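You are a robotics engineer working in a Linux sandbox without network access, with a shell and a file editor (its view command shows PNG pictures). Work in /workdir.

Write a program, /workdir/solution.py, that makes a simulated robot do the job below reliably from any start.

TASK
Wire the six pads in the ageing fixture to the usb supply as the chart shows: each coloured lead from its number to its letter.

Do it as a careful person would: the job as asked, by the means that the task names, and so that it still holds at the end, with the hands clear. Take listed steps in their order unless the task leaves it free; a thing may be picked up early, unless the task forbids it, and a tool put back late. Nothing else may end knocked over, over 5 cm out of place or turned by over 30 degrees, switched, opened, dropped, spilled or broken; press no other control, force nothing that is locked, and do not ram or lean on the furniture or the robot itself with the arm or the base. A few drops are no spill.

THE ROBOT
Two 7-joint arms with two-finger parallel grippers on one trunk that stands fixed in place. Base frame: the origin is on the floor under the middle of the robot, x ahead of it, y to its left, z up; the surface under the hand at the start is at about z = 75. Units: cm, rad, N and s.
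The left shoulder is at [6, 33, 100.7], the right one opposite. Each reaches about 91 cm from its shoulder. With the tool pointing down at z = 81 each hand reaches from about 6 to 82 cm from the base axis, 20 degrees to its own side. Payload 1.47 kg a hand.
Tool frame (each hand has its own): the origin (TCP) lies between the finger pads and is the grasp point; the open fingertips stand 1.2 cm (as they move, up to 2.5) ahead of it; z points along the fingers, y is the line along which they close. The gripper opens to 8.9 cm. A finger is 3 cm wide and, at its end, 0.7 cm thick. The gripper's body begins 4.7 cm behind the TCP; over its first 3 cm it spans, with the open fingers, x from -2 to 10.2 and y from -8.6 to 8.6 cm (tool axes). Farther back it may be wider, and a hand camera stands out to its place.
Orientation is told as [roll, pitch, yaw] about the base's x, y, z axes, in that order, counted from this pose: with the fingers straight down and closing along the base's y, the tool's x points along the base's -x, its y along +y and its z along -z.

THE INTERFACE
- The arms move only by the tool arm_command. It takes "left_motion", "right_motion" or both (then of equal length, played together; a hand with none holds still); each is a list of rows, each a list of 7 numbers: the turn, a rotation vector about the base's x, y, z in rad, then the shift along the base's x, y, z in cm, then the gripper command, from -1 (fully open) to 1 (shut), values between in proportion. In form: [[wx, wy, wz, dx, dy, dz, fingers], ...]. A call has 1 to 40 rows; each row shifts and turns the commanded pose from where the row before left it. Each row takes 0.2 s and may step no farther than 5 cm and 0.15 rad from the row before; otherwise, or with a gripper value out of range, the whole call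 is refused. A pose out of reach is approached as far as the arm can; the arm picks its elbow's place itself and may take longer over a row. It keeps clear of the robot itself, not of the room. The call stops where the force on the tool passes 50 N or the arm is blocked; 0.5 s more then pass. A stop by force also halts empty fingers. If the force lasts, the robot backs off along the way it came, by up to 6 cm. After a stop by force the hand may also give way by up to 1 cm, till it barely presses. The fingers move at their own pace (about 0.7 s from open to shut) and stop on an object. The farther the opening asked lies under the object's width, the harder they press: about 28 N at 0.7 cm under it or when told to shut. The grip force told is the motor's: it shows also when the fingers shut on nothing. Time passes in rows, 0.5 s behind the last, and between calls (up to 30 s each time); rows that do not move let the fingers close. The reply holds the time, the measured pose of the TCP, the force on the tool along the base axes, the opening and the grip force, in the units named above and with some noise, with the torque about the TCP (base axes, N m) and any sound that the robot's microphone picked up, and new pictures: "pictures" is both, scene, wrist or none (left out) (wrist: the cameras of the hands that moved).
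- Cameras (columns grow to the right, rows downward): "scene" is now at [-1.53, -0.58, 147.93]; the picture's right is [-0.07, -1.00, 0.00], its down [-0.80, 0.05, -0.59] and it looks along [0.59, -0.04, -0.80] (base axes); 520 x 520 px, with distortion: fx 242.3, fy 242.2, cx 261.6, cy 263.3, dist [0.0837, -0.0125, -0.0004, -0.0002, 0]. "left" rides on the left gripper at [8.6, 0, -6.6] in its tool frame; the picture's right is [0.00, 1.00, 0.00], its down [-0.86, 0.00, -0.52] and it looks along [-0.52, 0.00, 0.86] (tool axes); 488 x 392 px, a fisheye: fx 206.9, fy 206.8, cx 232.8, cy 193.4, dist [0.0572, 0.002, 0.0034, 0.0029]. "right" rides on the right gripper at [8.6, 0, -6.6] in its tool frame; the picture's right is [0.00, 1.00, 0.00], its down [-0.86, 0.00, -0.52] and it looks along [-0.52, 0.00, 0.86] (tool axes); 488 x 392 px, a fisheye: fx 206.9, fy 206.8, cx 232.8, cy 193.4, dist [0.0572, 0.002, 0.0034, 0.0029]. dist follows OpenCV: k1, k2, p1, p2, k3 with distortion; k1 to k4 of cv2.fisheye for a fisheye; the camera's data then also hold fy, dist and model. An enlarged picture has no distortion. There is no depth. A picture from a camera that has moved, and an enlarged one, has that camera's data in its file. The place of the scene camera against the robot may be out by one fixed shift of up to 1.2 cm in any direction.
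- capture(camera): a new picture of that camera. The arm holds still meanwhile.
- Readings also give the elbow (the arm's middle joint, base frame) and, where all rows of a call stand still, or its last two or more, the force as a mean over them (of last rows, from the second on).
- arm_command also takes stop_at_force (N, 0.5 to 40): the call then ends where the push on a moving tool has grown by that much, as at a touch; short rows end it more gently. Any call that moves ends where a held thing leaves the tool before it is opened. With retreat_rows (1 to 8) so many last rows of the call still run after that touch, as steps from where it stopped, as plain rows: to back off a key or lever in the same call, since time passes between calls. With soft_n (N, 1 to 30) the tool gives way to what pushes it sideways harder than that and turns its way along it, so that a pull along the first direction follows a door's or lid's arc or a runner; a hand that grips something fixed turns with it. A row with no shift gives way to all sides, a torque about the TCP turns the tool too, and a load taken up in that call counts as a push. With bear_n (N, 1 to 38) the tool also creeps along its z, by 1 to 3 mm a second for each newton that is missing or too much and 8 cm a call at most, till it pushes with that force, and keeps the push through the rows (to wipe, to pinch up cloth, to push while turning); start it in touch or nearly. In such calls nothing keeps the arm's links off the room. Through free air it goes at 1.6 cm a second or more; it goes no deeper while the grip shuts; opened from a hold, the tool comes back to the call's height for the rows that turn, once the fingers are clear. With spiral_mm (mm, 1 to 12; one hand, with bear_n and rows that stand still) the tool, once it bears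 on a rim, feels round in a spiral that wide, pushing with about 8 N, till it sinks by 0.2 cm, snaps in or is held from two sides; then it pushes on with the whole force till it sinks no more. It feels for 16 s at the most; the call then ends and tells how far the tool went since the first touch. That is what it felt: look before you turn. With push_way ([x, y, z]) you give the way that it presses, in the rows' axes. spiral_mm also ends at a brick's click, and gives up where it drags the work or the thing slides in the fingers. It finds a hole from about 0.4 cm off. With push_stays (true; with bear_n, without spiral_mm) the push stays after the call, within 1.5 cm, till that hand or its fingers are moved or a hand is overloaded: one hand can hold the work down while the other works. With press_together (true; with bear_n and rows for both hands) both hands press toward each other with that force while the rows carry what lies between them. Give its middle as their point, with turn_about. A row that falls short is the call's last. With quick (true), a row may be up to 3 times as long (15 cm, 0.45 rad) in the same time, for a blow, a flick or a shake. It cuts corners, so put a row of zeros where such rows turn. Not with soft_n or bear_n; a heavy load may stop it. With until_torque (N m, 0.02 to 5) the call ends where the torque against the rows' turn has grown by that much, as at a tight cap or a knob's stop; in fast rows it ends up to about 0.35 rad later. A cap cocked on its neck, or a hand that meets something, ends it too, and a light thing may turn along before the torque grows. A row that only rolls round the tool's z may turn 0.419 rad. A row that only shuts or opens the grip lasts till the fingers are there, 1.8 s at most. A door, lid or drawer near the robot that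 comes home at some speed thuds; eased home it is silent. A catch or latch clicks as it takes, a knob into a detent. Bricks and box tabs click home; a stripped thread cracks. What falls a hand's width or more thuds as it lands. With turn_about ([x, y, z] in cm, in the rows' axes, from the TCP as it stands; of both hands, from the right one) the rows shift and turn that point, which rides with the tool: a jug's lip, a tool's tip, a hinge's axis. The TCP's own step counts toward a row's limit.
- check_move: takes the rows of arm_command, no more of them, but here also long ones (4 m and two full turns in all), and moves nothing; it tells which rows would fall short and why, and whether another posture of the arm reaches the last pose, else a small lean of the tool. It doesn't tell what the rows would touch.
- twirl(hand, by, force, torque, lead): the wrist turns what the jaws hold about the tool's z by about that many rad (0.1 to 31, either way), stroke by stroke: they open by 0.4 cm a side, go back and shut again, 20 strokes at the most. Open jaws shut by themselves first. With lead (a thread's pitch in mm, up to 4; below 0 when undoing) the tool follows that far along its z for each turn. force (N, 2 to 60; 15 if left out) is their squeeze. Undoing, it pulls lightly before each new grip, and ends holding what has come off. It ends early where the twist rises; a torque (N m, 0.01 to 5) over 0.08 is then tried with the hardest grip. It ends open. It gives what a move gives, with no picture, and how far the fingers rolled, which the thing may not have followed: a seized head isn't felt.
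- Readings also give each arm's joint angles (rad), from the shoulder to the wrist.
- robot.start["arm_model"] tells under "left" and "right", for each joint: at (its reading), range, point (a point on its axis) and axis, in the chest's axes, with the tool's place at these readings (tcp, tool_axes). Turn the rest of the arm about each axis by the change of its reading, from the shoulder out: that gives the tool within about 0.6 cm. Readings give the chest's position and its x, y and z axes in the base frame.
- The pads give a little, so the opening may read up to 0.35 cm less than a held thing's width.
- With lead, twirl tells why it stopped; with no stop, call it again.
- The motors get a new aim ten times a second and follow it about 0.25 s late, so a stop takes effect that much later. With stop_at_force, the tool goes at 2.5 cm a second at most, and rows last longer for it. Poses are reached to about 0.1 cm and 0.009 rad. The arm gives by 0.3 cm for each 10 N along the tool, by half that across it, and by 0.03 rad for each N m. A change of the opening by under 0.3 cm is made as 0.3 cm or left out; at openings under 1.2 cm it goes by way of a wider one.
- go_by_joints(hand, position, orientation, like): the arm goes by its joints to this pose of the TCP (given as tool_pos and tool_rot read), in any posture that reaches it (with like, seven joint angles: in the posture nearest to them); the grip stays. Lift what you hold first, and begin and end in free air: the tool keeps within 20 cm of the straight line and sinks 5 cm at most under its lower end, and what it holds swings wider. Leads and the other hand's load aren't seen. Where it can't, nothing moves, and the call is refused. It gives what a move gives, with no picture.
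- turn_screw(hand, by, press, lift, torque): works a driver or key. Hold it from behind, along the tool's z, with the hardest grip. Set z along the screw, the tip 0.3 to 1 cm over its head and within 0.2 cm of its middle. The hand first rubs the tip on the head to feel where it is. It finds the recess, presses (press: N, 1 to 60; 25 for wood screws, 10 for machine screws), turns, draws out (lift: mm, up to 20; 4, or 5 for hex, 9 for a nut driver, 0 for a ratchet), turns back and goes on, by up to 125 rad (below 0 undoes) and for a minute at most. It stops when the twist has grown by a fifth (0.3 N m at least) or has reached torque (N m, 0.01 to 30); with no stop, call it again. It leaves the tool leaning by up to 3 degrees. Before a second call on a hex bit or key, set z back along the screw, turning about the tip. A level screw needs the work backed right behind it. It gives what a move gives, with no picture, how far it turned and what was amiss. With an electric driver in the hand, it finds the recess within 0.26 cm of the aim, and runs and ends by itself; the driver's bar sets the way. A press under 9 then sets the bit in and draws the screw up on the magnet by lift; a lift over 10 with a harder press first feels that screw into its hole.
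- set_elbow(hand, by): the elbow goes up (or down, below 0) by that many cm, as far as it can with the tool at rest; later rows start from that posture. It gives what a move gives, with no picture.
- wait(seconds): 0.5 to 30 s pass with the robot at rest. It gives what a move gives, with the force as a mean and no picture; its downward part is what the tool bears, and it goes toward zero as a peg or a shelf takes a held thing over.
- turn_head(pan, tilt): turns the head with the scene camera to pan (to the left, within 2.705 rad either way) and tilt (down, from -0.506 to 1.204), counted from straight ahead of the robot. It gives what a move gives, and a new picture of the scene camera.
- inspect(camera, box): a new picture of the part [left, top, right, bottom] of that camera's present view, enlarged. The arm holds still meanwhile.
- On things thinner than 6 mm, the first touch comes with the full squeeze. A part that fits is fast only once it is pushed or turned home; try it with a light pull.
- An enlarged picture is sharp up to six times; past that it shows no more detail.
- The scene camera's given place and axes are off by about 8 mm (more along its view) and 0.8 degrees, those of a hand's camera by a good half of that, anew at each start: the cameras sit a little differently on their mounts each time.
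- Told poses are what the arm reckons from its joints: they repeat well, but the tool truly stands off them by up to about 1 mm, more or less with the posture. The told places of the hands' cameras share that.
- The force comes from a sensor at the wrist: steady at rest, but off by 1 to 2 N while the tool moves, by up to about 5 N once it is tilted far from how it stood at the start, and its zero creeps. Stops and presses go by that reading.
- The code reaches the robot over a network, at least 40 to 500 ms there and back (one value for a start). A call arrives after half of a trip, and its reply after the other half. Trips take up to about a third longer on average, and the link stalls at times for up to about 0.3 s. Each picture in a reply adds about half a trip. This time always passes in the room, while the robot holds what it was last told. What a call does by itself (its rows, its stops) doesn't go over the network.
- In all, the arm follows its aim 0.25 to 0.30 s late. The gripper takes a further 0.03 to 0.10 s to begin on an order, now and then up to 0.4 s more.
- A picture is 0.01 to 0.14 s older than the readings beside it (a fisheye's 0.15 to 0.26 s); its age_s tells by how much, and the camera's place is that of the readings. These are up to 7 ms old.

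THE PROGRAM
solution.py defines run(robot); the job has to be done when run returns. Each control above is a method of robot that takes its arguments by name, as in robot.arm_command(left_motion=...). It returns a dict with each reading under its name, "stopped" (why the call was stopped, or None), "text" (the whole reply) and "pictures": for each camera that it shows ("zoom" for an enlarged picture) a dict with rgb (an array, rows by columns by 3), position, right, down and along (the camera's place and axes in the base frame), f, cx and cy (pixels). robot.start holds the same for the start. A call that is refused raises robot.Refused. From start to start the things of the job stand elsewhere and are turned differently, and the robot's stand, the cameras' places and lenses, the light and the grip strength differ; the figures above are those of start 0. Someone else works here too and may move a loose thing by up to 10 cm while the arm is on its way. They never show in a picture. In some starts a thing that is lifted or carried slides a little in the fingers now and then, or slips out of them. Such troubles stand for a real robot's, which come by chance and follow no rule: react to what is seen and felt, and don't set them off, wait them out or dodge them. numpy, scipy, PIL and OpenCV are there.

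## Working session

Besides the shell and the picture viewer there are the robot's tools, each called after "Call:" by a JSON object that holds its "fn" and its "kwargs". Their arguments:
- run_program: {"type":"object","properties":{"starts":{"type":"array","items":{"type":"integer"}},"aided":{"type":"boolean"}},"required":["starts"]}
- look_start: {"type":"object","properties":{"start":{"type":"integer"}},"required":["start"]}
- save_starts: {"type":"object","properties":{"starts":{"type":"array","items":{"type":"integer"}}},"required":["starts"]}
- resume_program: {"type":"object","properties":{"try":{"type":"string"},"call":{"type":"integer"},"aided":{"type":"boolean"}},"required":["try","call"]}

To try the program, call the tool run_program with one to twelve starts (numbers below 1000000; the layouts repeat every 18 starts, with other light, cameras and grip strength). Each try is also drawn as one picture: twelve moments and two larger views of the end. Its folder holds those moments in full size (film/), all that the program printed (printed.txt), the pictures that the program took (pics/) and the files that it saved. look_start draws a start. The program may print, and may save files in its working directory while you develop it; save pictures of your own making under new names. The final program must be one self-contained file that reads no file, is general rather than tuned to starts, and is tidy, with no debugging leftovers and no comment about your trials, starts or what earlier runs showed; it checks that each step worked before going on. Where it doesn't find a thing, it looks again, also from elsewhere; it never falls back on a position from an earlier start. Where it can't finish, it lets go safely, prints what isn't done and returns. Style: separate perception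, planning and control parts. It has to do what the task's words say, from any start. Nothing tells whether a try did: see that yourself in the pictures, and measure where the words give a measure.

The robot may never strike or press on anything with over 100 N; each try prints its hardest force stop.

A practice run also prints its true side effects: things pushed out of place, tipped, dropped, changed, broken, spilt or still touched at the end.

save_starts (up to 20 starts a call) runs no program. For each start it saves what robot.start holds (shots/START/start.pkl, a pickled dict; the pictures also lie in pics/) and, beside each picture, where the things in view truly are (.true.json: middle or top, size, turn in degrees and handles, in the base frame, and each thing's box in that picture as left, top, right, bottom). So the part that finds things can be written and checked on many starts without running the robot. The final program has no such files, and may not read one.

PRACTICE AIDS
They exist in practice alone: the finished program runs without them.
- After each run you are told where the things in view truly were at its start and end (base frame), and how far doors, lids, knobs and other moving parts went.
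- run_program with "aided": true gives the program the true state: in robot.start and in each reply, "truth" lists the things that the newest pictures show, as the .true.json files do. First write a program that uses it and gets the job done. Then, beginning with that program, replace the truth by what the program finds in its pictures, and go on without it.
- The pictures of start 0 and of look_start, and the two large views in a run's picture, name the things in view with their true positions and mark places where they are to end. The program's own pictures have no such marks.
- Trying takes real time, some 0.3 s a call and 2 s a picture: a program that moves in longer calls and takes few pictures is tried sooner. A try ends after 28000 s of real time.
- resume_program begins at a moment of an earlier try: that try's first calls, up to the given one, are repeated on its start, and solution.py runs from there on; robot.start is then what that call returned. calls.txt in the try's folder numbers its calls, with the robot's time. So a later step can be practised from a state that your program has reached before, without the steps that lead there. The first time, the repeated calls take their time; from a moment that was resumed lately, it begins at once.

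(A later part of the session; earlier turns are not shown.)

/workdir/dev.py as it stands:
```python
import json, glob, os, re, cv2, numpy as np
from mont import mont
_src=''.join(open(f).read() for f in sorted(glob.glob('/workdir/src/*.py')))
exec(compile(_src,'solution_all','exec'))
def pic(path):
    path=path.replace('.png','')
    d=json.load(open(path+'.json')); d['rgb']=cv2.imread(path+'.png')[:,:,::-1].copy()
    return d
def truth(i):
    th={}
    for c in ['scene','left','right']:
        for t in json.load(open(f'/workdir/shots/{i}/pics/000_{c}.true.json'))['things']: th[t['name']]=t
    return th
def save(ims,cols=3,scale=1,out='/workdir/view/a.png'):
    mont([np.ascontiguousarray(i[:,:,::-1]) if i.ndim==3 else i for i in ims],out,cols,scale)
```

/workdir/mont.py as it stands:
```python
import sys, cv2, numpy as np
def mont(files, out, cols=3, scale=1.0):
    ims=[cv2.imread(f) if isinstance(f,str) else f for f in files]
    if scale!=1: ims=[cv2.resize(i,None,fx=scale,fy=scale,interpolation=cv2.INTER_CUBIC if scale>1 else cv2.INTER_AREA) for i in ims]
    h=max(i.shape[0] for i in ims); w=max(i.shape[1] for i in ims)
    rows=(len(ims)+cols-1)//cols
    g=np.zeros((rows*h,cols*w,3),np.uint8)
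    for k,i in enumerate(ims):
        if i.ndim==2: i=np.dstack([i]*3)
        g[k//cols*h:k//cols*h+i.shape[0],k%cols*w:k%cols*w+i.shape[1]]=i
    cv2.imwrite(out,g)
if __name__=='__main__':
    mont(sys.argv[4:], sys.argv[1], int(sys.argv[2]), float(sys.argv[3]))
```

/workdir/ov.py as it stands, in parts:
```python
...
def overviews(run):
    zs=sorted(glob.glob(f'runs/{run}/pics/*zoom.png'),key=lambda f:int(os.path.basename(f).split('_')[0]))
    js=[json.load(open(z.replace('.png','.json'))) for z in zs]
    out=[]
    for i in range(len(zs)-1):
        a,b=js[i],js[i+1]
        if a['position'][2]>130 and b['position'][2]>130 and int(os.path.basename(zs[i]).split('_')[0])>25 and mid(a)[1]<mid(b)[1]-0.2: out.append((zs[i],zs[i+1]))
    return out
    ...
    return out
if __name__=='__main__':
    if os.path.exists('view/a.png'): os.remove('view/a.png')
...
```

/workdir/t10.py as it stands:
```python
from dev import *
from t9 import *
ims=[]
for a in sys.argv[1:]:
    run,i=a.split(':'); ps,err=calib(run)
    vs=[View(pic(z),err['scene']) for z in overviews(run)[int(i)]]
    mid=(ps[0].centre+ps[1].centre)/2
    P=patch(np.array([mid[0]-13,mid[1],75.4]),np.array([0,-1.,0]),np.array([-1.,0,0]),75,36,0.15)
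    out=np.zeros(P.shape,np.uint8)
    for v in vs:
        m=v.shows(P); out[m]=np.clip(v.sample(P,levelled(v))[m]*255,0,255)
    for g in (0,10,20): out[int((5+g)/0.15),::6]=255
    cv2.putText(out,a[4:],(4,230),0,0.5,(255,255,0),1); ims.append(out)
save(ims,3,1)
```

Call:
{"fn": "run_program", "kwargs": {"starts": [0,1,2,4,5,6,7,8,10,13,15,16]}}

```text
start 0: the program ran to its end; ended at 1278 s after 552 calls; force stops 0; side effects: none; picture: runs/019_start0/film.png
truly, at the start (base frame, cm): red test lead middle [50.3, 7.9, 75.2]; wide red plug middle [52.2, -7.4, 75.4], turned -168.0 degrees; small red plug middle [56.3, -6.5, 75.4], turned -168.0 degrees; yellow test lead middle [35.0, -20.1, 75.2]; wide yellow plug middle [37.8, -4.8, 75.4], turned -18.0 degrees; small yellow plug middle [41.8, -6.1, 75.4], turned -18.0 degrees; blue test lead middle [57.2, -34.3, 75.2]; wide blue plug middle [54.6, -19.9, 75.4], turned 18.0 degrees; small blue plug middle [58.6, -18.6, 75.4], turned 18.0 degrees; white test lead middle [53.9, 22.0, 75.2]; wide white plug middle [54.0, 6.5, 75.4], turned -172.0 degrees; small white plug middle [58.2, 7.1, 75.4], turned -172.0 degrees; black test lead middle [37.7, 21.1, 75.2]; wide black plug middle [39.7, 5.7, 75.4], turned -165.0 degrees; small black plug middle [43.8, 6.8, 75.4], turned -165.0 degrees; orange test lead middle [40.1, -28.9, 75.2]
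truly, at the end (base frame, cm): red test lead middle [54.4, 4.7, 77.7]; wide red plug middle [62.1, 21.8, 79.2], turned -90.0 degrees; small red plug middle [62.1, -15.8, 79.2], turned -90.0 degrees; yellow test lead middle [50.8, 3.0, 77.3]; wide yellow plug middle [62.1, 17.3, 79.2], turned 90.0 degrees; small yellow plug middle [62.1, -11.3, 79.2], turned -90.0 degrees; blue test lead middle [55.5, -8.0, 76.8]; wide blue plug middle [62.1, 12.7, 79.3], turned -89.0 degrees; small blue plug middle [62.1, -24.8, 79.2], turned -90.0 degrees; white test lead middle [55.7, -1.4, 77.1]; wide white plug middle [62.1, 8.2, 79.2], turned -90.0 degrees; small white plug middle [62.1, -20.2, 79.2], turned -91.0 degrees; black test lead middle [53.3, -14.5, 76.8]; wide black plug middle [62.1, 3.7, 79.2], turned -90.0 degrees; small black plug middle [62.1, -33.7, 79.2], turned -90.0 degrees; orange test lead middle [52.3, -16.9, 76.4]
seated 12 actions 20 probes 12 pops 0

start 1: the program ran to its end; ended at 1403 s after 689 calls; force stops 0; side effects: none; picture: runs/019_start1/film.png
truly, at the start (base frame, cm): red test lead middle [54.8, 1.9, 75.3]; wide red plug middle [52.6, -13.7, 75.4], turned -179.0 degrees; small red plug middle [56.9, -13.2, 75.4], turned 179.0 degrees; yellow test lead middle [39.3, -34.4, 75.2]; wide yellow plug middle [36.4, -19.2, 75.4], turned 3.0 degrees; small yellow plug middle [40.6, -18.9, 75.4], turned 3.0 degrees; blue test lead middle [55.3, -35.9, 75.3]; wide blue plug middle [55.9, -20.3, 75.4], turned -11.0 degrees; small blue plug middle [60.2, -21.3, 75.4], turned -11.0 degrees; white test lead middle [58.4, 9.2, 75.3]; wide white plug middle [54.7, -5.8, 75.4], turned 171.0 degrees; small white plug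 middle [58.9, -6.3, 75.4], turned 175.0 degrees; black test lead middle [54.1, 6.3, 75.4]; wide black plug middle [42.7, -5.3, 75.4], turned 144.0 degrees; small black plug middle [47.4, -6.8, 75.5], turned 140.0 degrees; orange test lead middle [53.3, -43.1, 75.3]
truly, at the end (base frame, cm): red test lead middle [49.0, -12.7, 76.8]; wide red plug middle [38.3, -9.1, 76.2], turned -36.0 degrees; small red plug middle [62.1, -25.7, 79.1], turned -91.0 degrees; yellow test lead middle [48.9, -29.4, 76.8]; wide yellow plug middle [36.4, -19.2, 75.5], turned 5.0 degrees; small yellow plug middle [62.1, -21.2, 79.2], turned -90.0 degrees; blue test lead middle [50.3, -12.9, 76.7]; wide blue plug middle [62.0, 2.6, 79.2], turned -85.0 degrees; small blue plug middle [58.2, -28.5, 76.2], turned -117.0 degrees; white test lead middle [54.2, -12.8, 77.6]; wide white plug middle [62.1, -1.8, 79.2], turned -90.0 degrees; small white plug middle [62.1, -30.1, 79.2], turned -94.0 degrees; black test lead middle [53.1, -20.4, 77.0]; wide black plug middle [62.0, -6.3, 79.2], turned -89.0 degrees; small black plug middle [62.0, -43.2, 79.2], turned -109.0 degrees; orange test lead middle [53.0, -40.2, 75.2]
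seated 7 actions 32 probes 9 pops 1

start 2: the program ran to its end; ended at 949 s after 492 calls; force stops 0; side effects: none; picture: runs/019_start2/film.png
truly, at the start (base frame, cm): red test lead middle [52.7, 21.9, 75.4]; wide red plug middle [45.5, 7.9, 75.4], turned 160.0 degrees; small red plug middle [49.6, 7.1, 75.4], turned 160.0 degrees; yellow test lead middle [41.6, -23.8, 75.2]; wide yellow plug middle [39.0, -8.5, 75.4], turned 2.0 degrees; small yellow plug middle [43.2, -8.4, 75.4], turned 2.0 degrees; blue test lead middle [56.3, -26.4, 75.2]; wide blue plug middle [56.2, -10.6, 75.4], turned -23.0 degrees; small blue plug middle [60.1, -12.2, 75.4], turned -23.0 degrees; white test lead middle [56.2, 18.2, 75.2]; wide white plug middle [55.7, 3.1, 75.4], turned 178.0 degrees; small white plug middle [59.9, 2.9, 75.4], turned -173.0 degrees; black test lead middle [40.8, 23.5, 75.2]; wide black plug middle [35.6, 8.9, 75.4], turned 168.0 degrees; small black plug middle [39.7, 8.1, 75.4], turned 168.0 degrees; orange test lead middle [50.8, -32.4, 75.2]
truly, at the end (base frame, cm): red test lead middle [56.5, -0.2, 77.7]; wide red plug middle [62.1, 16.8, 79.2], turned -90.0 degrees; small red plug middle [62.1, -20.7, 79.2], turned 90.0 degrees; yellow test lead middle [51.8, -6.2, 77.1]; wide yellow plug middle [62.1, 12.3, 79.2], turned -89.0 degrees; small yellow plug middle [62.1, -16.2, 79.2], turned -90.0 degrees; blue test lead middle [57.1, -14.0, 77.5]; wide blue plug middle [62.1, 7.8, 79.2], turned -89.0 degrees; small blue plug middle [62.1, -29.7, 79.2], turned -90.0 degrees; white test lead middle [57.8, -6.9, 76.8]; wide white plug middle [62.1, 3.3, 79.2], turned -90.0 degrees; small white plug middle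 [62.1, -25.2, 79.2], turned -90.0 degrees; black test lead middle [53.6, -19.6, 76.8]; wide black plug middle [62.1, -1.2, 79.2], turned -90.0 degrees; small black plug middle [62.1, -38.7, 79.2], turned -91.0 degrees; orange test lead middle [53.1, -21.6, 76.5]
seated 12 actions 16 probes 19 pops 0

start 4: the program ran to its end; ended at 1187 s after 528 calls; force stops 0; side effects: none; picture: runs/019_start4/film.png
truly, at the start (base frame, cm): red test lead middle [40.9, 29.9, 75.2]; wide red plug middle [37.8, 14.8, 75.4], turned 176.0 degrees; small red plug middle [42.0, 14.5, 75.4], turned 176.0 degrees; yellow test lead middle [36.9, -33.7, 75.2]; wide yellow plug middle [26.8, -22.0, 75.4], turned 33.0 degrees; small yellow plug middle [30.4, -19.7, 75.4], turned 33.0 degrees; blue test lead middle [48.1, -34.9, 75.2]; wide blue plug middle [43.8, -20.0, 75.4], turned 8.0 degrees; small blue plug middle [48.0, -19.4, 75.4], turned 8.0 degrees; white test lead middle [48.1, 28.4, 75.2]; wide white plug middle [46.0, 14.1, 75.4], turned 161.0 degrees; small white plug middle [50.0, 12.7, 75.4], turned 161.0 degrees; black test lead middle [32.8, 16.4, 75.2]; wide black plug middle [29.2, 1.3, 75.4], turned 174.0 degrees; small black plug middle [33.4, 0.9, 75.4], turned 174.0 degrees; orange test lead middle [45.4, -27.1, 75.3]
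truly, at the end (base frame, cm): red test lead middle [46.4, 4.6, 78.1]; wide red plug middle [52.1, 21.8, 79.2], turned -90.0 degrees; small red plug middle [52.1, -15.7, 79.2], turned 90.0 degrees; yellow test lead middle [38.8, 2.4, 76.7]; wide yellow plug middle [52.1, 17.3, 79.2], turned -90.0 degrees; small yellow plug middle [52.1, -11.2, 79.2], turned -90.0 degrees; blue test lead middle [42.6, -7.8, 77.0]; wide blue plug middle [52.1, 12.8, 79.2], turned -90.0 degrees; small blue plug middle [52.1, -24.7, 79.2], turned -90.0 degrees; white test lead middle [47.8, -2.2, 76.2]; wide white plug middle [52.1, 8.2, 79.2], turned -90.0 degrees; small white plug middle [52.1, -20.2, 79.2], turned -90.0 degrees; black test lead middle [42.6, -14.8, 77.2]; wide black plug middle [52.1, 3.7, 79.2], turned -90.0 degrees; small black plug middle [52.1, -33.7, 79.2], turned -90.0 degrees; orange test lead middle [47.3, -14.2, 76.6]
seated 12 actions 20 probes 12 pops 0

start 5: the program ran to its end; ended at 1226 s after 547 calls; force stops 0; side effects: none; picture: runs/019_start5/film.png
truly, at the start (base frame, cm): red test lead middle [40.0, 21.8, 75.3]; wide red plug middle [41.2, 6.6, 75.6], turned -169.0 degrees; small red plug middle [45.1, 7.0, 75.5], turned -167.0 degrees; yellow test lead middle [32.7, -20.2, 75.2]; wide yellow plug middle [36.2, -5.2, 75.4], turned -20.0 degrees; small yellow plug middle [40.1, -6.6, 75.4], turned -19.0 degrees; blue test lead middle [51.5, -30.2, 75.2]; wide blue plug middle [49.7, -14.8, 75.4], turned -1.0 degrees; small blue plug middle [53.9, -14.9, 75.4], turned -1.0 degrees; white test lead middle [53.0, 18.4, 75.3]; wide white plug middle [51.6, 3.7, 75.4], turned 168.0 degrees; small white plug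 middle [55.7, 2.8, 75.4], turned 168.0 degrees; black test lead middle [42.4, 15.2, 75.3]; wide black plug middle [32.1, 3.7, 75.4], turned 146.0 degrees; small black plug middle [35.6, 1.3, 75.4], turned 146.0 degrees; orange test lead middle [33.4, -27.9, 75.3]
truly, at the end (base frame, cm): red test lead middle [50.4, 2.7, 77.3]; wide red plug middle [57.1, 21.8, 79.2], turned -90.0 degrees; small red plug middle [57.1, -15.7, 79.2], turned -91.0 degrees; yellow test lead middle [43.7, 2.4, 76.7]; wide yellow plug middle [57.1, 17.3, 79.2], turned -90.0 degrees; small yellow plug middle [57.1, -11.2, 79.2], turned -90.0 degrees; blue test lead middle [50.5, -6.2, 76.9]; wide blue plug middle [57.1, 12.8, 79.2], turned -90.0 degrees; small blue plug middle [57.1, -24.8, 79.2], turned -90.0 degrees; white test lead middle [52.7, -2.0, 76.4]; wide white plug middle [57.1, 8.2, 79.2], turned -90.0 degrees; small white plug middle [57.1, -20.3, 79.2], turned -90.0 degrees; black test lead middle [48.6, -13.1, 77.0]; wide black plug middle [57.1, 3.7, 79.2], turned -90.0 degrees; small black plug middle [57.1, -33.7, 79.2], turned -90.0 degrees; orange test lead middle [46.1, -15.6, 78.7]
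seated 12 actions 20 probes 14 pops 0

start 6: the program ran to its end; ended at 1155 s after 619 calls; force stops 0; side effects: none; picture: runs/019_start6/film.png
truly, at the start (base frame, cm): red test lead middle [37.2, 34.9, 75.2]; wide red plug middle [39.4, 19.6, 75.4], turned -173.0 degrees; small red plug middle [43.3, 20.7, 75.4], turned -164.0 degrees; yellow test lead middle [36.2, -11.2, 75.2]; wide yellow plug middle [32.6, 2.5, 75.4], turned 28.0 degrees; small yellow plug middle [36.3, 4.5, 75.4], turned 28.0 degrees; blue test lead middle [52.6, -13.3, 75.2]; wide blue plug middle [50.9, 1.4, 75.4], turned 13.0 degrees; small blue plug middle [55.0, 2.3, 75.4], turned 13.0 degrees; white test lead middle [51.7, 26.5, 75.2]; wide white plug middle [50.1, 11.1, 75.4], turned -178.0 degrees; small white plug middle [54.3, 11.2, 75.4], turned -178.0 degrees; black test lead middle [34.4, 29.1, 75.3]; wide black plug middle [30.9, 13.8, 75.4], turned 174.0 degrees; small black plug middle [34.8, 13.8, 75.4], turned 178.0 degrees; orange test lead middle [40.9, -19.2, 75.2]
truly, at the end (base frame, cm): red test lead middle [51.2, 13.3, 76.6]; wide red plug middle [57.1, 31.8, 79.2], turned -90.0 degrees; small red plug middle [57.1, -5.7, 79.2], turned -90.0 degrees; yellow test lead middle [43.9, 13.8, 76.6]; wide yellow plug middle [57.1, 27.3, 79.2], turned -90.0 degrees; small yellow plug middle [57.1, -1.2, 79.2], turned -90.0 degrees; blue test lead middle [52.0, 2.4, 76.6]; wide blue plug middle [57.1, 22.8, 79.2], turned -90.0 degrees; small blue plug middle [57.1, -14.7, 79.2], turned -90.0 degrees; white test lead middle [52.0, 4.6, 76.4]; wide white plug middle [57.0, 18.3, 79.2], turned -91.0 degrees; small white plug middle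 [57.1, -10.2, 79.2], turned -90.0 degrees; black test lead middle [47.8, -4.3, 76.8]; wide black plug middle [57.1, 13.7, 79.2], turned -90.0 degrees; small black plug middle [57.1, -23.7, 79.2], turned -91.0 degrees; orange test lead middle [48.3, -7.9, 76.3]
seated 12 actions 25 probes 14 pops 0

start 7: the program ran to its end; ended at 1129 s after 544 calls; force stops 0; side effects: none; picture: runs/019_start7/film.png
truly, at the start (base frame, cm): red test lead middle [43.9, 16.8, 75.4]; wide red plug middle [39.2, 2.3, 75.4], turned 170.0 degrees; small red plug middle [43.3, 1.6, 75.4], turned 170.0 degrees; yellow test lead middle [29.2, -23.5, 75.2]; wide yellow plug middle [25.4, -8.5, 75.4], turned 6.0 degrees; small yellow plug middle [29.6, -8.0, 75.4], turned 6.0 degrees; blue test lead middle [41.8, -24.9, 75.2]; wide blue plug middle [44.6, -9.7, 75.4], turned -18.0 degrees; small blue plug middle [48.6, -11.0, 75.4], turned -18.0 degrees; white test lead middle [38.2, 25.1, 75.3]; wide white plug middle [43.9, 10.8, 75.4], turned -156.0 degrees; small white plug middle [47.6, 12.8, 75.4], turned -153.0 degrees; black test lead middle [32.3, 30.1, 75.3]; wide black plug middle [26.7, 16.0, 75.4], turned 169.0 degrees; small black plug middle [30.5, 14.4, 75.4], turned 167.0 degrees; orange test lead middle [39.7, -23.5, 75.4]
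truly, at the end (base frame, cm): red test lead middle [47.8, 8.8, 77.3]; wide red plug middle [52.1, 26.8, 79.2], turned -91.0 degrees; small red plug middle [52.1, -10.8, 79.2], turned -90.0 degrees; yellow test lead middle [38.8, 7.8, 76.7]; wide yellow plug middle [52.1, 22.3, 79.1], turned -90.0 degrees; small yellow plug middle [52.1, -6.2, 79.2], turned -90.0 degrees; blue test lead middle [41.8, -0.5, 76.6]; wide blue plug middle [52.1, 17.8, 79.2], turned -89.0 degrees; small blue plug middle [52.1, -19.6, 79.2], turned -93.0 degrees; white test lead middle [45.4, 3.7, 77.6]; wide white plug middle [52.0, 13.1, 79.2], turned -83.0 degrees; small white plug middle [52.1, -15.2, 79.2], turned -91.0 degrees; black test lead middle [44.0, -7.4, 77.9]; wide black plug middle [52.1, 8.7, 79.2], turned -90.0 degrees; small black plug middle [52.1, -28.7, 79.2], turned -90.0 degrees; orange test lead middle [44.1, -13.3, 76.3]
seated 12 actions 18 probes 18 pops 1

start 8: the program ran to its end; ended at 1081 s after 546 calls; force stops 0; side effects: none; picture: runs/019_start8/film.png
truly, at the start (base frame, cm): red test lead middle [54.3, 18.0, 75.3]; wide red plug middle [51.0, 3.3, 75.4], turned 169.0 degrees; small red plug middle [55.1, 2.5, 75.4], turned 169.0 degrees; yellow test lead middle [28.2, -18.6, 74.9]; wide yellow plug middle [32.6, -3.8, 75.4], turned -24.0 degrees; small yellow plug middle [36.5, -5.5, 75.4], turned -24.0 degrees; blue test lead middle [54.9, -24.9, 75.2]; wide blue plug middle [49.5, -10.4, 75.4], turned 12.0 degrees; small blue plug middle [53.6, -9.5, 75.4], turned 12.0 degrees; white test lead middle [49.2, 34.3, 75.2]; wide white plug middle [49.2, 18.8, 75.4], turned -172.0 degrees; small white plug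 middle [53.4, 19.3, 75.4], turned -172.0 degrees; black test lead middle [40.6, 28.4, 75.2]; wide black plug middle [34.7, 14.1, 75.4], turned 166.0 degrees; small black plug middle [38.8, 13.0, 75.4], turned 166.0 degrees; orange test lead middle [45.0, -17.9, 75.2]
truly, at the end (base frame, cm): red test lead middle [52.2, 13.6, 77.2]; wide red plug middle [57.1, 31.7, 79.2], turned -89.0 degrees; small red plug middle [57.1, -5.8, 79.2], turned -90.0 degrees; yellow test lead middle [43.8, 12.7, 76.8]; wide yellow plug middle [57.1, 27.2, 79.2], turned -90.0 degrees; small yellow plug middle [57.1, -1.2, 79.2], turned -90.0 degrees; blue test lead middle [46.4, 3.2, 76.6]; wide blue plug middle [57.0, 22.6, 79.2], turned -85.0 degrees; small blue plug middle [57.1, -14.7, 79.2], turned -90.0 degrees; white test lead middle [52.8, 9.7, 78.1]; wide white plug middle [57.1, 18.3, 79.2], turned -90.0 degrees; small white plug middle [57.1, -10.2, 79.2], turned -92.0 degrees; black test lead middle [48.0, -5.0, 77.1]; wide black plug middle [57.1, 13.7, 79.2], turned -90.0 degrees; small black plug middle [57.1, -23.8, 79.2], turned -90.0 degrees; orange test lead middle [47.2, -6.2, 77.0]
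seated 12 actions 21 probes 14 pops 0

start 10: the program ran to its end; ended at 901 s after 465 calls; force stops 0; side effects: none; picture: runs/019_start10/film.png
truly, at the start (base frame, cm): red test lead middle [44.6, 13.8, 75.2]; wide red plug middle [45.1, -1.4, 75.4], turned -172.0 degrees; small red plug middle [49.3, -1.1, 75.4], turned -172.0 degrees; yellow test lead middle [32.5, -25.5, 75.0]; wide yellow plug middle [35.4, -10.4, 75.4], turned -19.0 degrees; small yellow plug middle [39.4, -11.6, 75.4], turned -19.0 degrees; blue test lead middle [57.8, -19.0, 75.2]; wide blue plug middle [55.8, -4.6, 75.4], turned 16.0 degrees; small blue plug middle [59.8, -3.4, 75.4], turned 16.0 degrees; white test lead middle [56.0, 28.5, 75.2]; wide white plug middle [54.6, 13.1, 75.4], turned -177.0 degrees; small white plug middle [58.8, 13.3, 75.4], turned -177.0 degrees; black test lead middle [36.7, 22.0, 75.2]; wide black plug middle [35.9, 6.3, 75.4], turned 175.0 degrees; small black plug middle [40.0, 7.2, 75.4], turned -177.0 degrees; orange test lead middle [33.7, -15.4, 75.0]
truly, at the end (base frame, cm): red test lead middle [57.0, 7.1, 76.4]; wide red plug middle [62.1, 26.8, 79.2], turned -90.0 degrees; small red plug middle [62.1, -10.8, 79.2], turned -90.0 degrees; yellow test lead middle [48.8, 7.7, 76.7]; wide yellow plug middle [62.1, 22.3, 79.2], turned -90.0 degrees; small yellow plug middle [62.1, -6.2, 79.2], turned -90.0 degrees; blue test lead middle [55.7, -1.2, 77.0]; wide blue plug middle [62.1, 17.8, 79.2], turned -90.0 degrees; small blue plug middle [62.1, -19.7, 79.2], turned -90.0 degrees; white test lead middle [53.5, 1.3, 76.4]; wide white plug middle [62.1, 13.2, 79.1], turned -88.0 degrees; small white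 plug middle [62.1, -15.2, 79.2], turned -90.0 degrees; black test lead middle [53.1, -9.8, 76.8]; wide black plug middle [62.1, 8.7, 79.2], turned -90.0 degrees; small black plug middle [62.1, -28.8, 79.2], turned -90.0 degrees; orange test lead middle [50.6, -9.7, 77.8]
seated 12 actions 14 probes 16 pops 0

start 13: the program ran to its end; ended at 1402 s after 673 calls; force stops 0; side effects: none; picture: runs/019_start13/film.png
truly, at the start (base frame, cm): red test lead middle [48.7, 16.1, 75.2]; wide red plug middle [49.8, 0.6, 75.4], turned -168.0 degrees; small red plug middle [53.9, 1.5, 75.4], turned -168.0 degrees; yellow test lead middle [36.5, -41.5, 73.9]; wide yellow plug middle [42.1, -27.3, 75.5], turned -30.0 degrees; small yellow plug middle [45.7, -29.4, 75.4], turned -30.0 degrees; blue test lead middle [63.9, -43.4, 75.3]; wide blue plug middle [59.3, -29.2, 75.4], turned 17.0 degrees; small blue plug middle [63.3, -27.9, 75.4], turned 17.0 degrees; white test lead middle [60.4, 2.5, 75.2]; wide white plug middle [60.2, -13.3, 75.4], turned -157.0 degrees; small white plug middle [64.1, -11.7, 75.4], turned -157.0 degrees; black test lead middle [46.4, 3.1, 75.2]; wide black plug middle [46.0, -11.1, 75.4], turned 164.0 degrees; small black plug middle [50.0, -12.3, 75.4], turned 164.0 degrees; orange test lead middle [60.6, -35.4, 75.2]
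truly, at the end (base frame, cm): red test lead middle [56.8, -6.8, 77.2]; wide red plug middle [67.1, 11.8, 79.2], turned -90.0 degrees; small red plug middle [67.1, -25.7, 79.2], turned 90.0 degrees; yellow test lead middle [52.2, -7.2, 76.6]; wide yellow plug middle [53.6, 3.3, 75.8], turned -126.0 degrees; small yellow plug middle [67.1, -21.2, 79.2], turned -90.0 degrees; blue test lead middle [59.8, -17.9, 76.7]; wide blue plug middle [67.1, 2.8, 79.2], turned -90.0 degrees; small blue plug middle [67.1, -34.6, 79.2], turned -93.0 degrees; white test lead middle [62.2, -13.6, 76.8]; wide white plug middle [67.0, -1.8, 79.2], turned -87.0 degrees; small white plug middle [67.1, -30.2, 79.2], turned -91.0 degrees; black test lead middle [60.3, -24.6, 77.9]; wide black plug middle [67.1, -6.3, 79.2], turned -89.0 degrees; small black plug middle [67.1, -43.7, 79.2], turned -89.0 degrees; orange test lead middle [62.1, -25.2, 77.8]
seated 11 actions 24 probes 11 pops 0

start 15: the program ran to its end; ended at 1049 s after 521 calls; force stops 0; side effects: none; picture: runs/019_start15/film.png
truly, at the start (base frame, cm): red test lead middle [50.3, 8.5, 75.3]; wide red plug middle [43.5, -5.1, 75.4], turned 161.0 degrees; small red plug middle [47.4, -6.5, 75.4], turned 161.0 degrees; yellow test lead middle [41.0, -22.9, 75.2]; wide yellow plug middle [34.9, -8.6, 75.4], turned 16.0 degrees; small yellow plug middle [39.0, -7.6, 75.4], turned 16.0 degrees; blue test lead middle [54.1, -33.0, 75.2]; wide blue plug middle [50.9, -17.9, 75.4], turned 4.0 degrees; small blue plug middle [55.1, -17.6, 75.4], turned 4.0 degrees; white test lead middle [44.5, 22.2, 75.2]; wide white plug middle [49.5, 7.5, 75.4], turned -153.0 degrees; small white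 plug middle [53.3, 9.4, 75.4], turned -153.0 degrees; black test lead middle [31.5, 26.6, 75.2]; wide black plug middle [31.1, 11.1, 75.4], turned -174.0 degrees; small black plug middle [35.3, 11.5, 75.4], turned -174.0 degrees; orange test lead middle [39.6, -34.1, 75.3]
truly, at the end (base frame, cm): red test lead middle [52.6, 3.6, 76.4]; wide red plug middle [57.1, 21.8, 79.2], turned -90.0 degrees; small red plug middle [57.1, -15.8, 79.2], turned -90.0 degrees; yellow test lead middle [43.8, 1.7, 76.6]; wide yellow plug middle [57.1, 17.3, 79.2], turned -90.0 degrees; small yellow plug middle [57.1, -11.2, 79.2], turned -90.0 degrees; blue test lead middle [48.8, -7.0, 77.7]; wide blue plug middle [57.0, 12.6, 79.3], turned -85.0 degrees; small blue plug middle [57.1, -24.7, 79.2], turned -91.0 degrees; white test lead middle [46.2, -5.1, 76.8]; wide white plug middle [57.1, 8.2, 79.2], turned -90.0 degrees; small white plug middle [57.1, -20.3, 79.2], turned -90.0 degrees; black test lead middle [47.3, -14.8, 77.6]; wide black plug middle [57.1, 3.7, 79.2], turned -90.0 degrees; small black plug middle [57.1, -33.7, 79.2], turned -91.0 degrees; orange test lead middle [46.1, -16.9, 76.8]
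seated 12 actions 18 probes 12 pops 0

start 16: the program ran to its end; ended at 1453 s after 783 calls; force stops 0; side effects: none; picture: runs/019_start16/film.png
truly, at the start (base frame, cm): red test lead middle [56.7, -0.1, 75.2]; wide red plug middle [60.3, -13.2, 75.4], turned 178.0 degrees; small red plug middle [64.5, -13.4, 75.4], turned 178.0 degrees; yellow test lead middle [47.2, -23.6, 75.3]; wide yellow plug middle [46.6, -9.1, 75.4], turned 13.0 degrees; small yellow plug middle [50.7, -8.1, 75.4], turned 13.0 degrees; blue test lead middle [64.3, -37.9, 75.2]; wide blue plug middle [58.7, -23.5, 75.4], turned 13.0 degrees; small blue plug middle [62.8, -22.5, 75.4], turned 13.0 degrees; white test lead middle [60.2, 11.8, 75.2]; wide white plug middle [59.8, -3.7, 75.4], turned -174.0 degrees; small white plug middle [63.9, -3.2, 75.4], turned -174.0 degrees; black test lead middle [44.6, 15.8, 75.2]; wide black plug middle [45.1, 0.3, 75.4], turned -170.0 degrees; small black plug middle [49.3, 1.0, 75.4], turned -170.0 degrees; orange test lead middle [44.4, -31.4, 75.2]
truly, at the end (base frame, cm): red test lead middle [55.3, -8.2, 76.2]; wide red plug middle [59.2, 4.4, 75.7], turned -119.0 degrees; small red plug middle [67.1, -20.7, 79.2], turned -90.0 degrees; yellow test lead middle [56.8, -4.9, 76.6]; wide yellow plug middle [67.1, 12.3, 79.2], turned -90.0 degrees; small yellow plug middle [67.1, -16.2, 79.2], turned -91.0 degrees; blue test lead middle [58.6, -10.7, 77.3]; wide blue plug middle [67.0, 7.7, 79.2], turned -87.0 degrees; small blue plug middle [67.0, -29.4, 79.2], turned -101.0 degrees; white test lead middle [60.4, -5.5, 76.7]; wide white plug middle [57.6, 10.9, 75.8], turned -39.0 degrees; small white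 plug middle [67.1, -25.2, 79.2], turned -92.0 degrees; black test lead middle [56.0, -18.8, 77.8]; wide black plug middle [67.1, -1.3, 79.2], turned -89.0 degrees; small black plug middle [67.1, -38.7, 79.2], turned -90.0 degrees; orange test lead middle [59.6, -21.0, 76.9]
seated 10 actions 30 probes 17 pops 0
```

```bash
cd /workdir
cp -r src src_019; for s in 1 13 16; do echo "== $s"; python3 sm.py 019_start$s; done
```

```text
== 1
0 46 0+12 wblue 55,-20 r MOVE y-282  => g1.63 laid(51 -20 0.22)
1 99 0+11 sblue 60,-21 r SWEEP => dn0.37 swept
2 128 0+11 sblue 59,-21 r SWEEP => dn-0.14 swept
3 157 0+12 swhite 58,-6 r MOVE y-95 lean0.17 L[0. 0.] => dn0.15 g1.32 laid(46 -14 0.46)
4 207 0+12 wwhite 54,-7 r w1.6 y-63 L[1. 0.] => g1.63 t0.23 p*2 S20 
5 272 1+11 swhite 46,-12 r w1.3 y-118  => g1.32 t0.25 p S20 
6 341 2+10 sblue 55,-21 r w1.3 y-265 L[0. 1.] => g1.32 t0.17 p S19 
7 411 3+9 wblue 51,-19 l w1.6 y82  => g1.63 t0.19 p S20 
8 479 4+7 wblack 42,-5 r w1.6 y-128  => g1.63 t0.35 p S17 
9 529 5+6 sblack 43,-11 s1.06 r w1.3 y-149  => g1.27 t0.36 p S19 
10 593 6+5 worange 51,-24 r MOVE off1.8 y-268 esc2.5 L[-1. -0.] => dn0.67 g0.0
11 624 6+5 worange 51,-24 r MOVE off0.6 y-268 esc2.5 L[1.5 2.6] => dn0.68 g0.0
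12 659 6+5 worange 51,-24 r MOVE off1.8 y-268 esc2.5 L[-2. -0.] => dn0.66 g0.0
13 691 6+5 worange 51,-24 r w1.6 y-268 esc2.5 L[1.5 2.6] => dn0.58 g0.0
14 728 6+5 worange 51,-24 r w1.6 y-268 esc2.5 L[-0. 3.] => dn0.57 g0.0
15 762 6+5 worange 51,-24 r MOVE off0.6 y-268 esc2.5 L[0. 4.] => dn0.67 g0.0
16 799 6+5 sred 58,-26 r w1.3 y-66 lean0.17 L[0. 0.] => dn0.20 g0.0
17 824 6+5 sred 58,-26 r w1.3 y-62 lean0.17 L[ 1. -0.] => g1.36 t0.24 p S22 
18 889 7+4 wred 55,-26 r MOVE off1.2 y-55 L[ 0. -1.] => g1.63 SNAG[1.0, -2.1, -0.3] laid(50 -19 0.17)
19 930 7+4 wred 50,-22 s0.92 l w1.6 off-1.3 y291 esc2.5 L[-2. -3.5] => g0.0
20 967 7+4 wred 52,-19 s0.53E l MOVE y299 esc2.5 L[0. 1.] => dn0.18 g1.63 laid(46 -18 0.43) !!['pop'] None OUT blue small
21 1020 6+4 wred 48,-17 l w1.6 y111 esc2.5 L[0.5 0.9] => dn0.66 g0.0
22 1058 6+5 sblue 56,-31 r MOVE y-80 L[0. 0.] => ld0.43 dn1.31 g0.0
23 1086 6+5 sblue 57,-30 s1.04E r MOVE off-1.4 y-93 lean0.17 L[-0.5 -0.9] => dn0.39 g0.0
24 1114 6+5 sblue 59,-30 s0.82E r MOVE w0.4 off-8.0 y-54 esc6.0 L[-1. 0.] => dn0.60 g0.0
25 1139 6+5 sblue 57,-31 s1.05E r MOVE off0.5 y-85 lean0.17 L[0. 0.] => dn0.79 g0.0
26 1165 6+5 sblue 57,-30 s1.04E r MOVE w0.4 off-7.3 y-72 esc6.0 L[ 1.7 -1. ] => g0.0
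27 1194 6+5 wred 47,-18 l w1.6 y280 esc2.5 L[-0.9 -0.5] => dn0.41 g1.63 laid(40 -9 0.69)
28 1246 6+6 wred 38,-8 s1.09 l w1.6 y244  => dn-0.11 g1.84 h1.84
29 1279 6+6 wred 38,-8 l w1.6 y244  => g1.84 h1.84
30 1313 6+5 wred 38,-9 l w1.6 y244  => g1.84 h1.84
31 1344 6+6 syellow 40,-18 r w1.3 y-267  => g1.32 t0.04 p S19 
== 13
0 51 0+12 sblue 63,-27 r w1.3 y-252 lean-0.17 L[0. 0.] => g1.35 t-0.06 p S22 [-0.03 0.14]
1 142 1+11 wblue 59,-29 r MOVE off-0.9 y-256 esc2.5 L[0. 0.] => g1.65 laid(56 -13 0.16)
2 201 1+11 wblue 55,-12 l w1.6 y106 L[0.9 0.5] => g1.65 t0.28 p S19 
3 266 2+10 wblack 46,-11 r w1.6 y-106  => g1.65 t0.30 p S19 
4 320 3+9 sblack 50,-12 r w1.3 y-109  => g1.32 t0.06 p S17 
5 386 4+8 swhite 64,-11 r w1.3 off-1.4 y-67 lean0.17  => g1.35 t0.00 p S22 [-0.05 0.23]
6 464 5+7 wwhite 59,-14 r w1.6 y-22 esc2.5 L[1.7 1. ] => g1.65 t0.32 p S17 
7 524 6+6 worange 56,-20 r w1.6 y-262 L[0. 0.] => dn0.14 g1.65 t0.22 p S19 
8 585 7+5 sorange 60,-18 r MOVE off-0.1 y-212 esc2.5 L[0. 0.] => dn0.78 g0.0
9 616 7+5 sorange 60,-18 r MOVE off1.0 y-208 esc2.5 L[ 1. -0.] => g1.32 laid(50 -24 0.30)
10 666 7+5 sorange 51,-20 r w1.3 y-195 L[1. 0.] => g1.32 t-0.14 p S19 
11 734 8+4 wred 49,0 l w1.6 y282  => g1.65 t0.30 p S19 
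12 796 9+3 sred 56,0 r w1.3 y-99 L[0. 0.] => g1.32 t-0.02 p S19 
13 867 10+2 syellow 45,-29 r w1.3 y-300  => g1.32 t0.06 p S17 
14 926 11+1 wyellow 40,-23 l w1.6 y165  => g1.65 t0.36 laid(45 -20 0.24)
15 1004 11+1 wyellow 43,-19 l w1.6 y163 esc2.5 L[0. 0.] => dn0.44 g0.89 *roll0 laid(47 -10 0.22)
16 1054 11+1 wyellow 46,-11 l w1.6 y154  => g1.82 h1.82
17 1081 11+1 wyellow 46,-11 l w1.6 y154  => g1.75 h1.65 t0.59 laid(45 0 0.37)
18 1148 11+1 wyellow 46,-5 s0.91E l w1.6 y62 L[0. 0.] => g0.92 *roll1 laid(42 0 -0.03)
19 1200 11+1 wyellow 43,-0 s0.89E l w1.6 y63  => g0.92 *roll2 laid(48 6 -0.02)
20 1241 11+1 wyellow 48,-0 s0.90E l w1.6 y63  => g0.92 *roll3 laid(50 6 0.01)
21 1284 11+1 wyellow 51,4 s0.90E l w1.6 y14  => g0.89 *roll4 laid(52 7 -0.03)
22 1323 11+1 wyellow 52,8 s0.89E l w1.6 y29  => g0.92 *roll5 laid(51 15 -0.01)
23 1362 11+1 wyellow 52,13 s0.90E l w1.6 y44  => dn-0.11 g0.89 *roll6 laid(54 8 -0.01)
== 16
0 44 0+12 sred 64,-13 r MOVE off-2.1 y-92 lean0.17  => g1.36 laid(56 -12 0.27)
1 89 0+12 sblue 62,-22 r w1.3 y-257 lean-0.17  => g1.36 t0.23 p S21 
2 169 1+11 wblue 58,-22 r MOVE y-286  => g1.64 laid(55 -2 0.39)
3 224 1+11 wblue 55,-1 l w1.6 y81 esc2.5 L[0. 0.] => dn0.11 g1.64 t0.35 p*3 S19 [-0.02 -0.31]
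4 293 2+10 sred 55,-14 r w1.3 y-95 L[0.5 0.9] => dn0.17 g1.32 t0.16 p S19 
5 349 3+9 wred 60,-14 r MOVE y-60  => g1.64 laid(53 8 0.32)
6 397 3+9 wred 53,7 l w1.6 y-7 esc2.5 L[0. 0.] => g1.85 h1.76
7 429 3+9 wred 53,7 l w1.6 y-4 esc2.5 L[-0.5 0.9] => g1.85 h1.81
8 463 3+9 wred 53,7 l w1.6 y-1 esc2.5 L[-1. 0.] => dn0.77 g0.0
9 493 3+9 wred 54,7 l MOVE off0.0 y-2 L[0. 0.] => g1.85 h1.81
10 525 3+9 wred 54,7 l w1.6 y-1 L[0.9 0.5] => g1.85 h1.85
11 558 3+9 wred 54,7 l w1.6 y1 L[ 2. -0.] => dn0.72 g0.0
12 584 3+9 wred 54,7 l MOVE off0.6 y-3 L[ 0.9 -0.5] => g1.85 h1.81
13 617 3+9 syellow 50,-8 r w1.3 y-257 esc2.5 L[0. 0.] => g1.28 t0.06 p S17 
14 682 4+8 wyellow 46,-9 l w1.6 y102  => g1.64 t0.18 p S19 
15 739 5+7 swhite 64,-3 r w1.3 y-84 lean0.17  => dn0.16 g1.32 t0.15 p S22 [0.00 0.16]
16 804 6+6 wwhite 58,-4 r MOVE off0.6 y-51  => g1.64 laid(50 -12 0.79)
17 839 6+6 wwhite 50,-12 l w1.6 y-48 L[0. 0.] => ld0.22 dn0.91 g0.0
18 864 6+6 wwhite 51,-13 s0.72 l w1.6 y111 esc2.5 L[0. 1.] => ld0.15 dn0.70 g0.0
19 891 6+6 wwhite 51,-13 l w1.6 off-1.3 y112 esc2.5 L[1.7 1. ] => dn0.35 g1.64 t-0.54 p JAM t0.84 p*4 JAM SNAG[3.1, -1.6, -0.8] laid(65 3 4.39)
20 1011 6+5 sorange 53,-18 r w1.3 y-304 L[0. 0.] => g1.32 t0.12 p S19 
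21 1074 7+4 worange 46,-16 r w1.6 y-273  => g1.68 t0.19 p S20 
22 1135 8+3 wblack 45,0 r w1.6 y-80  => g1.64 t0.34 p S17 
23 1182 9+2 sblack 50,0 r w1.3 y-116  => g1.32 t0.19 p S19 
24 1245 10+1 wred 59,4 s0.74 l w1.6 off-1.3 y319 esc2.5 L[-3.5 2. ] => dn0.71 g0.0
25 1282 10+2 wwhite 63,2 l MOVE y13 L[-1. 0.] => dn0.70 g0.0
26 1305 10+2 wwhite 63,2 l MOVE off-1.6 y15 L[-0.9 -0.5] => g1.68 laid(59 13 -0.03)
27 1344 10+2 wwhite 56,12 s0.80 l w1.6 y208 esc2.5 L[0. 2.] => dn0.84 g0.0
28 1371 10+2 wwhite 56,14 s0.84 l w1.6 y235 esc2.5 L[1. 1.7] => dn0.80 g0.0
29 1399 10+2 wwhite 55,14 s0.91 l w1.6 y245 esc2.5 L[ 0.5 -0.9] => ld0.46 g0.88 *roll0 laid(57 12 -0.03)
```

```bash
cd /workdir && python3 t10.py 019_start1:{10,19,22,28} 019_start13:{14,18,21} 019_start16:{6,19}
```

```text
(no output)
```

View /workdir/view/a.png

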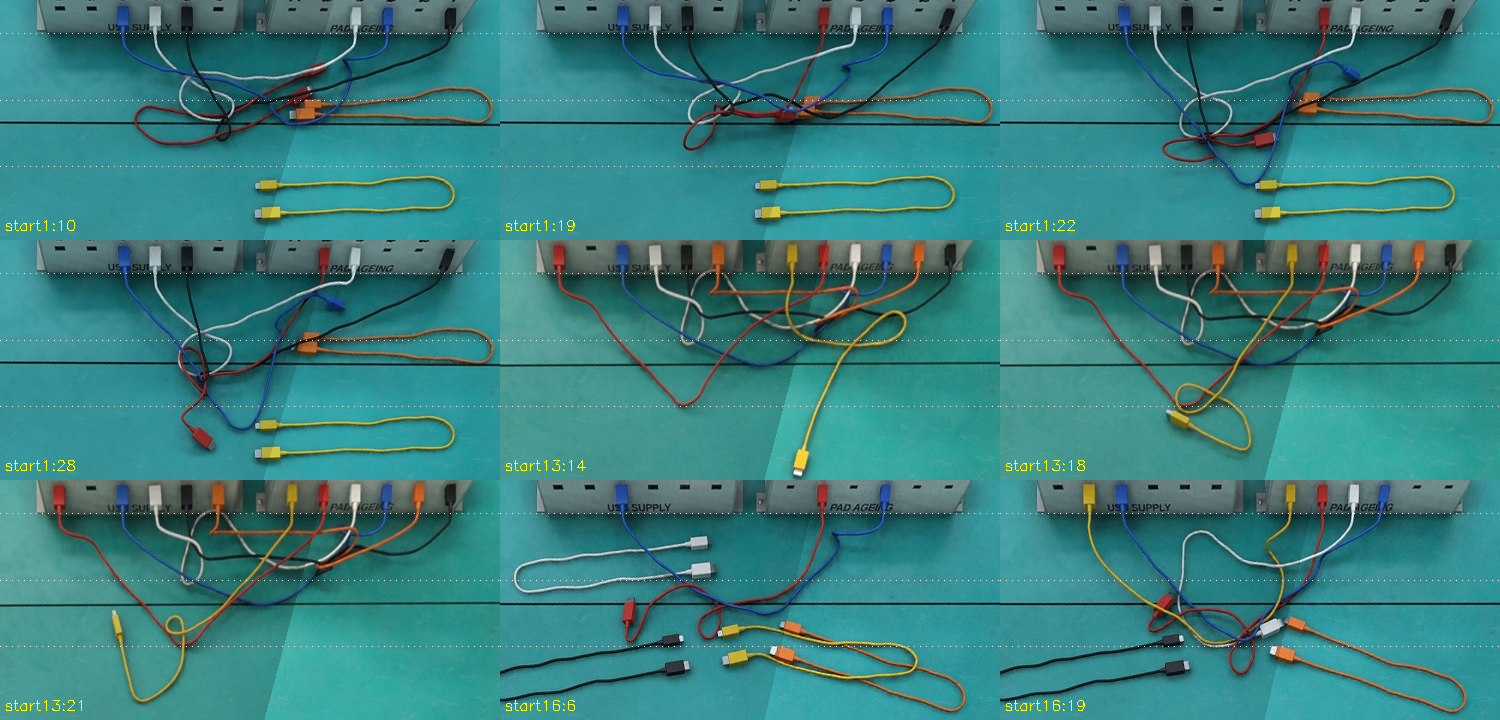

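```bash
cd /workdir && cat > cl.py <<'E'
# close looks of given actions: cl.py RUN:idx ...
from dev import *
from ov import overviews
import sys
def num(f): return int(os.path.basename(f).split('_')[0])
def close(run,i,k=0):
    o=overviews(run); zs=sorted(glob.glob(f'runs/{run}/pics/*zoom.png'),key=num)
    return [z for z in zs if num(z)>num(o[i][1])][k]
if __name__=='__main__':
    ims=[]
    for a in sys.argv[1:]:
        run,i,*k=a.split(':'); im=pic(close(run,int(i),int(k[0]) if k else 0))['rgb']; im=cv2.resize(im,(372,372),interpolation=cv2.INTER_AREA)
        cv2.putText(im,a[9:],(4,16),0,0.55,(255,255,0),2); ims.append(im)
    save(ims,4,1)
E
python3 cl.py 019_start13:{16,18,20,22} 019_start16:{6,10} 019_start1:{28,10}
```

```text
(no output)
```

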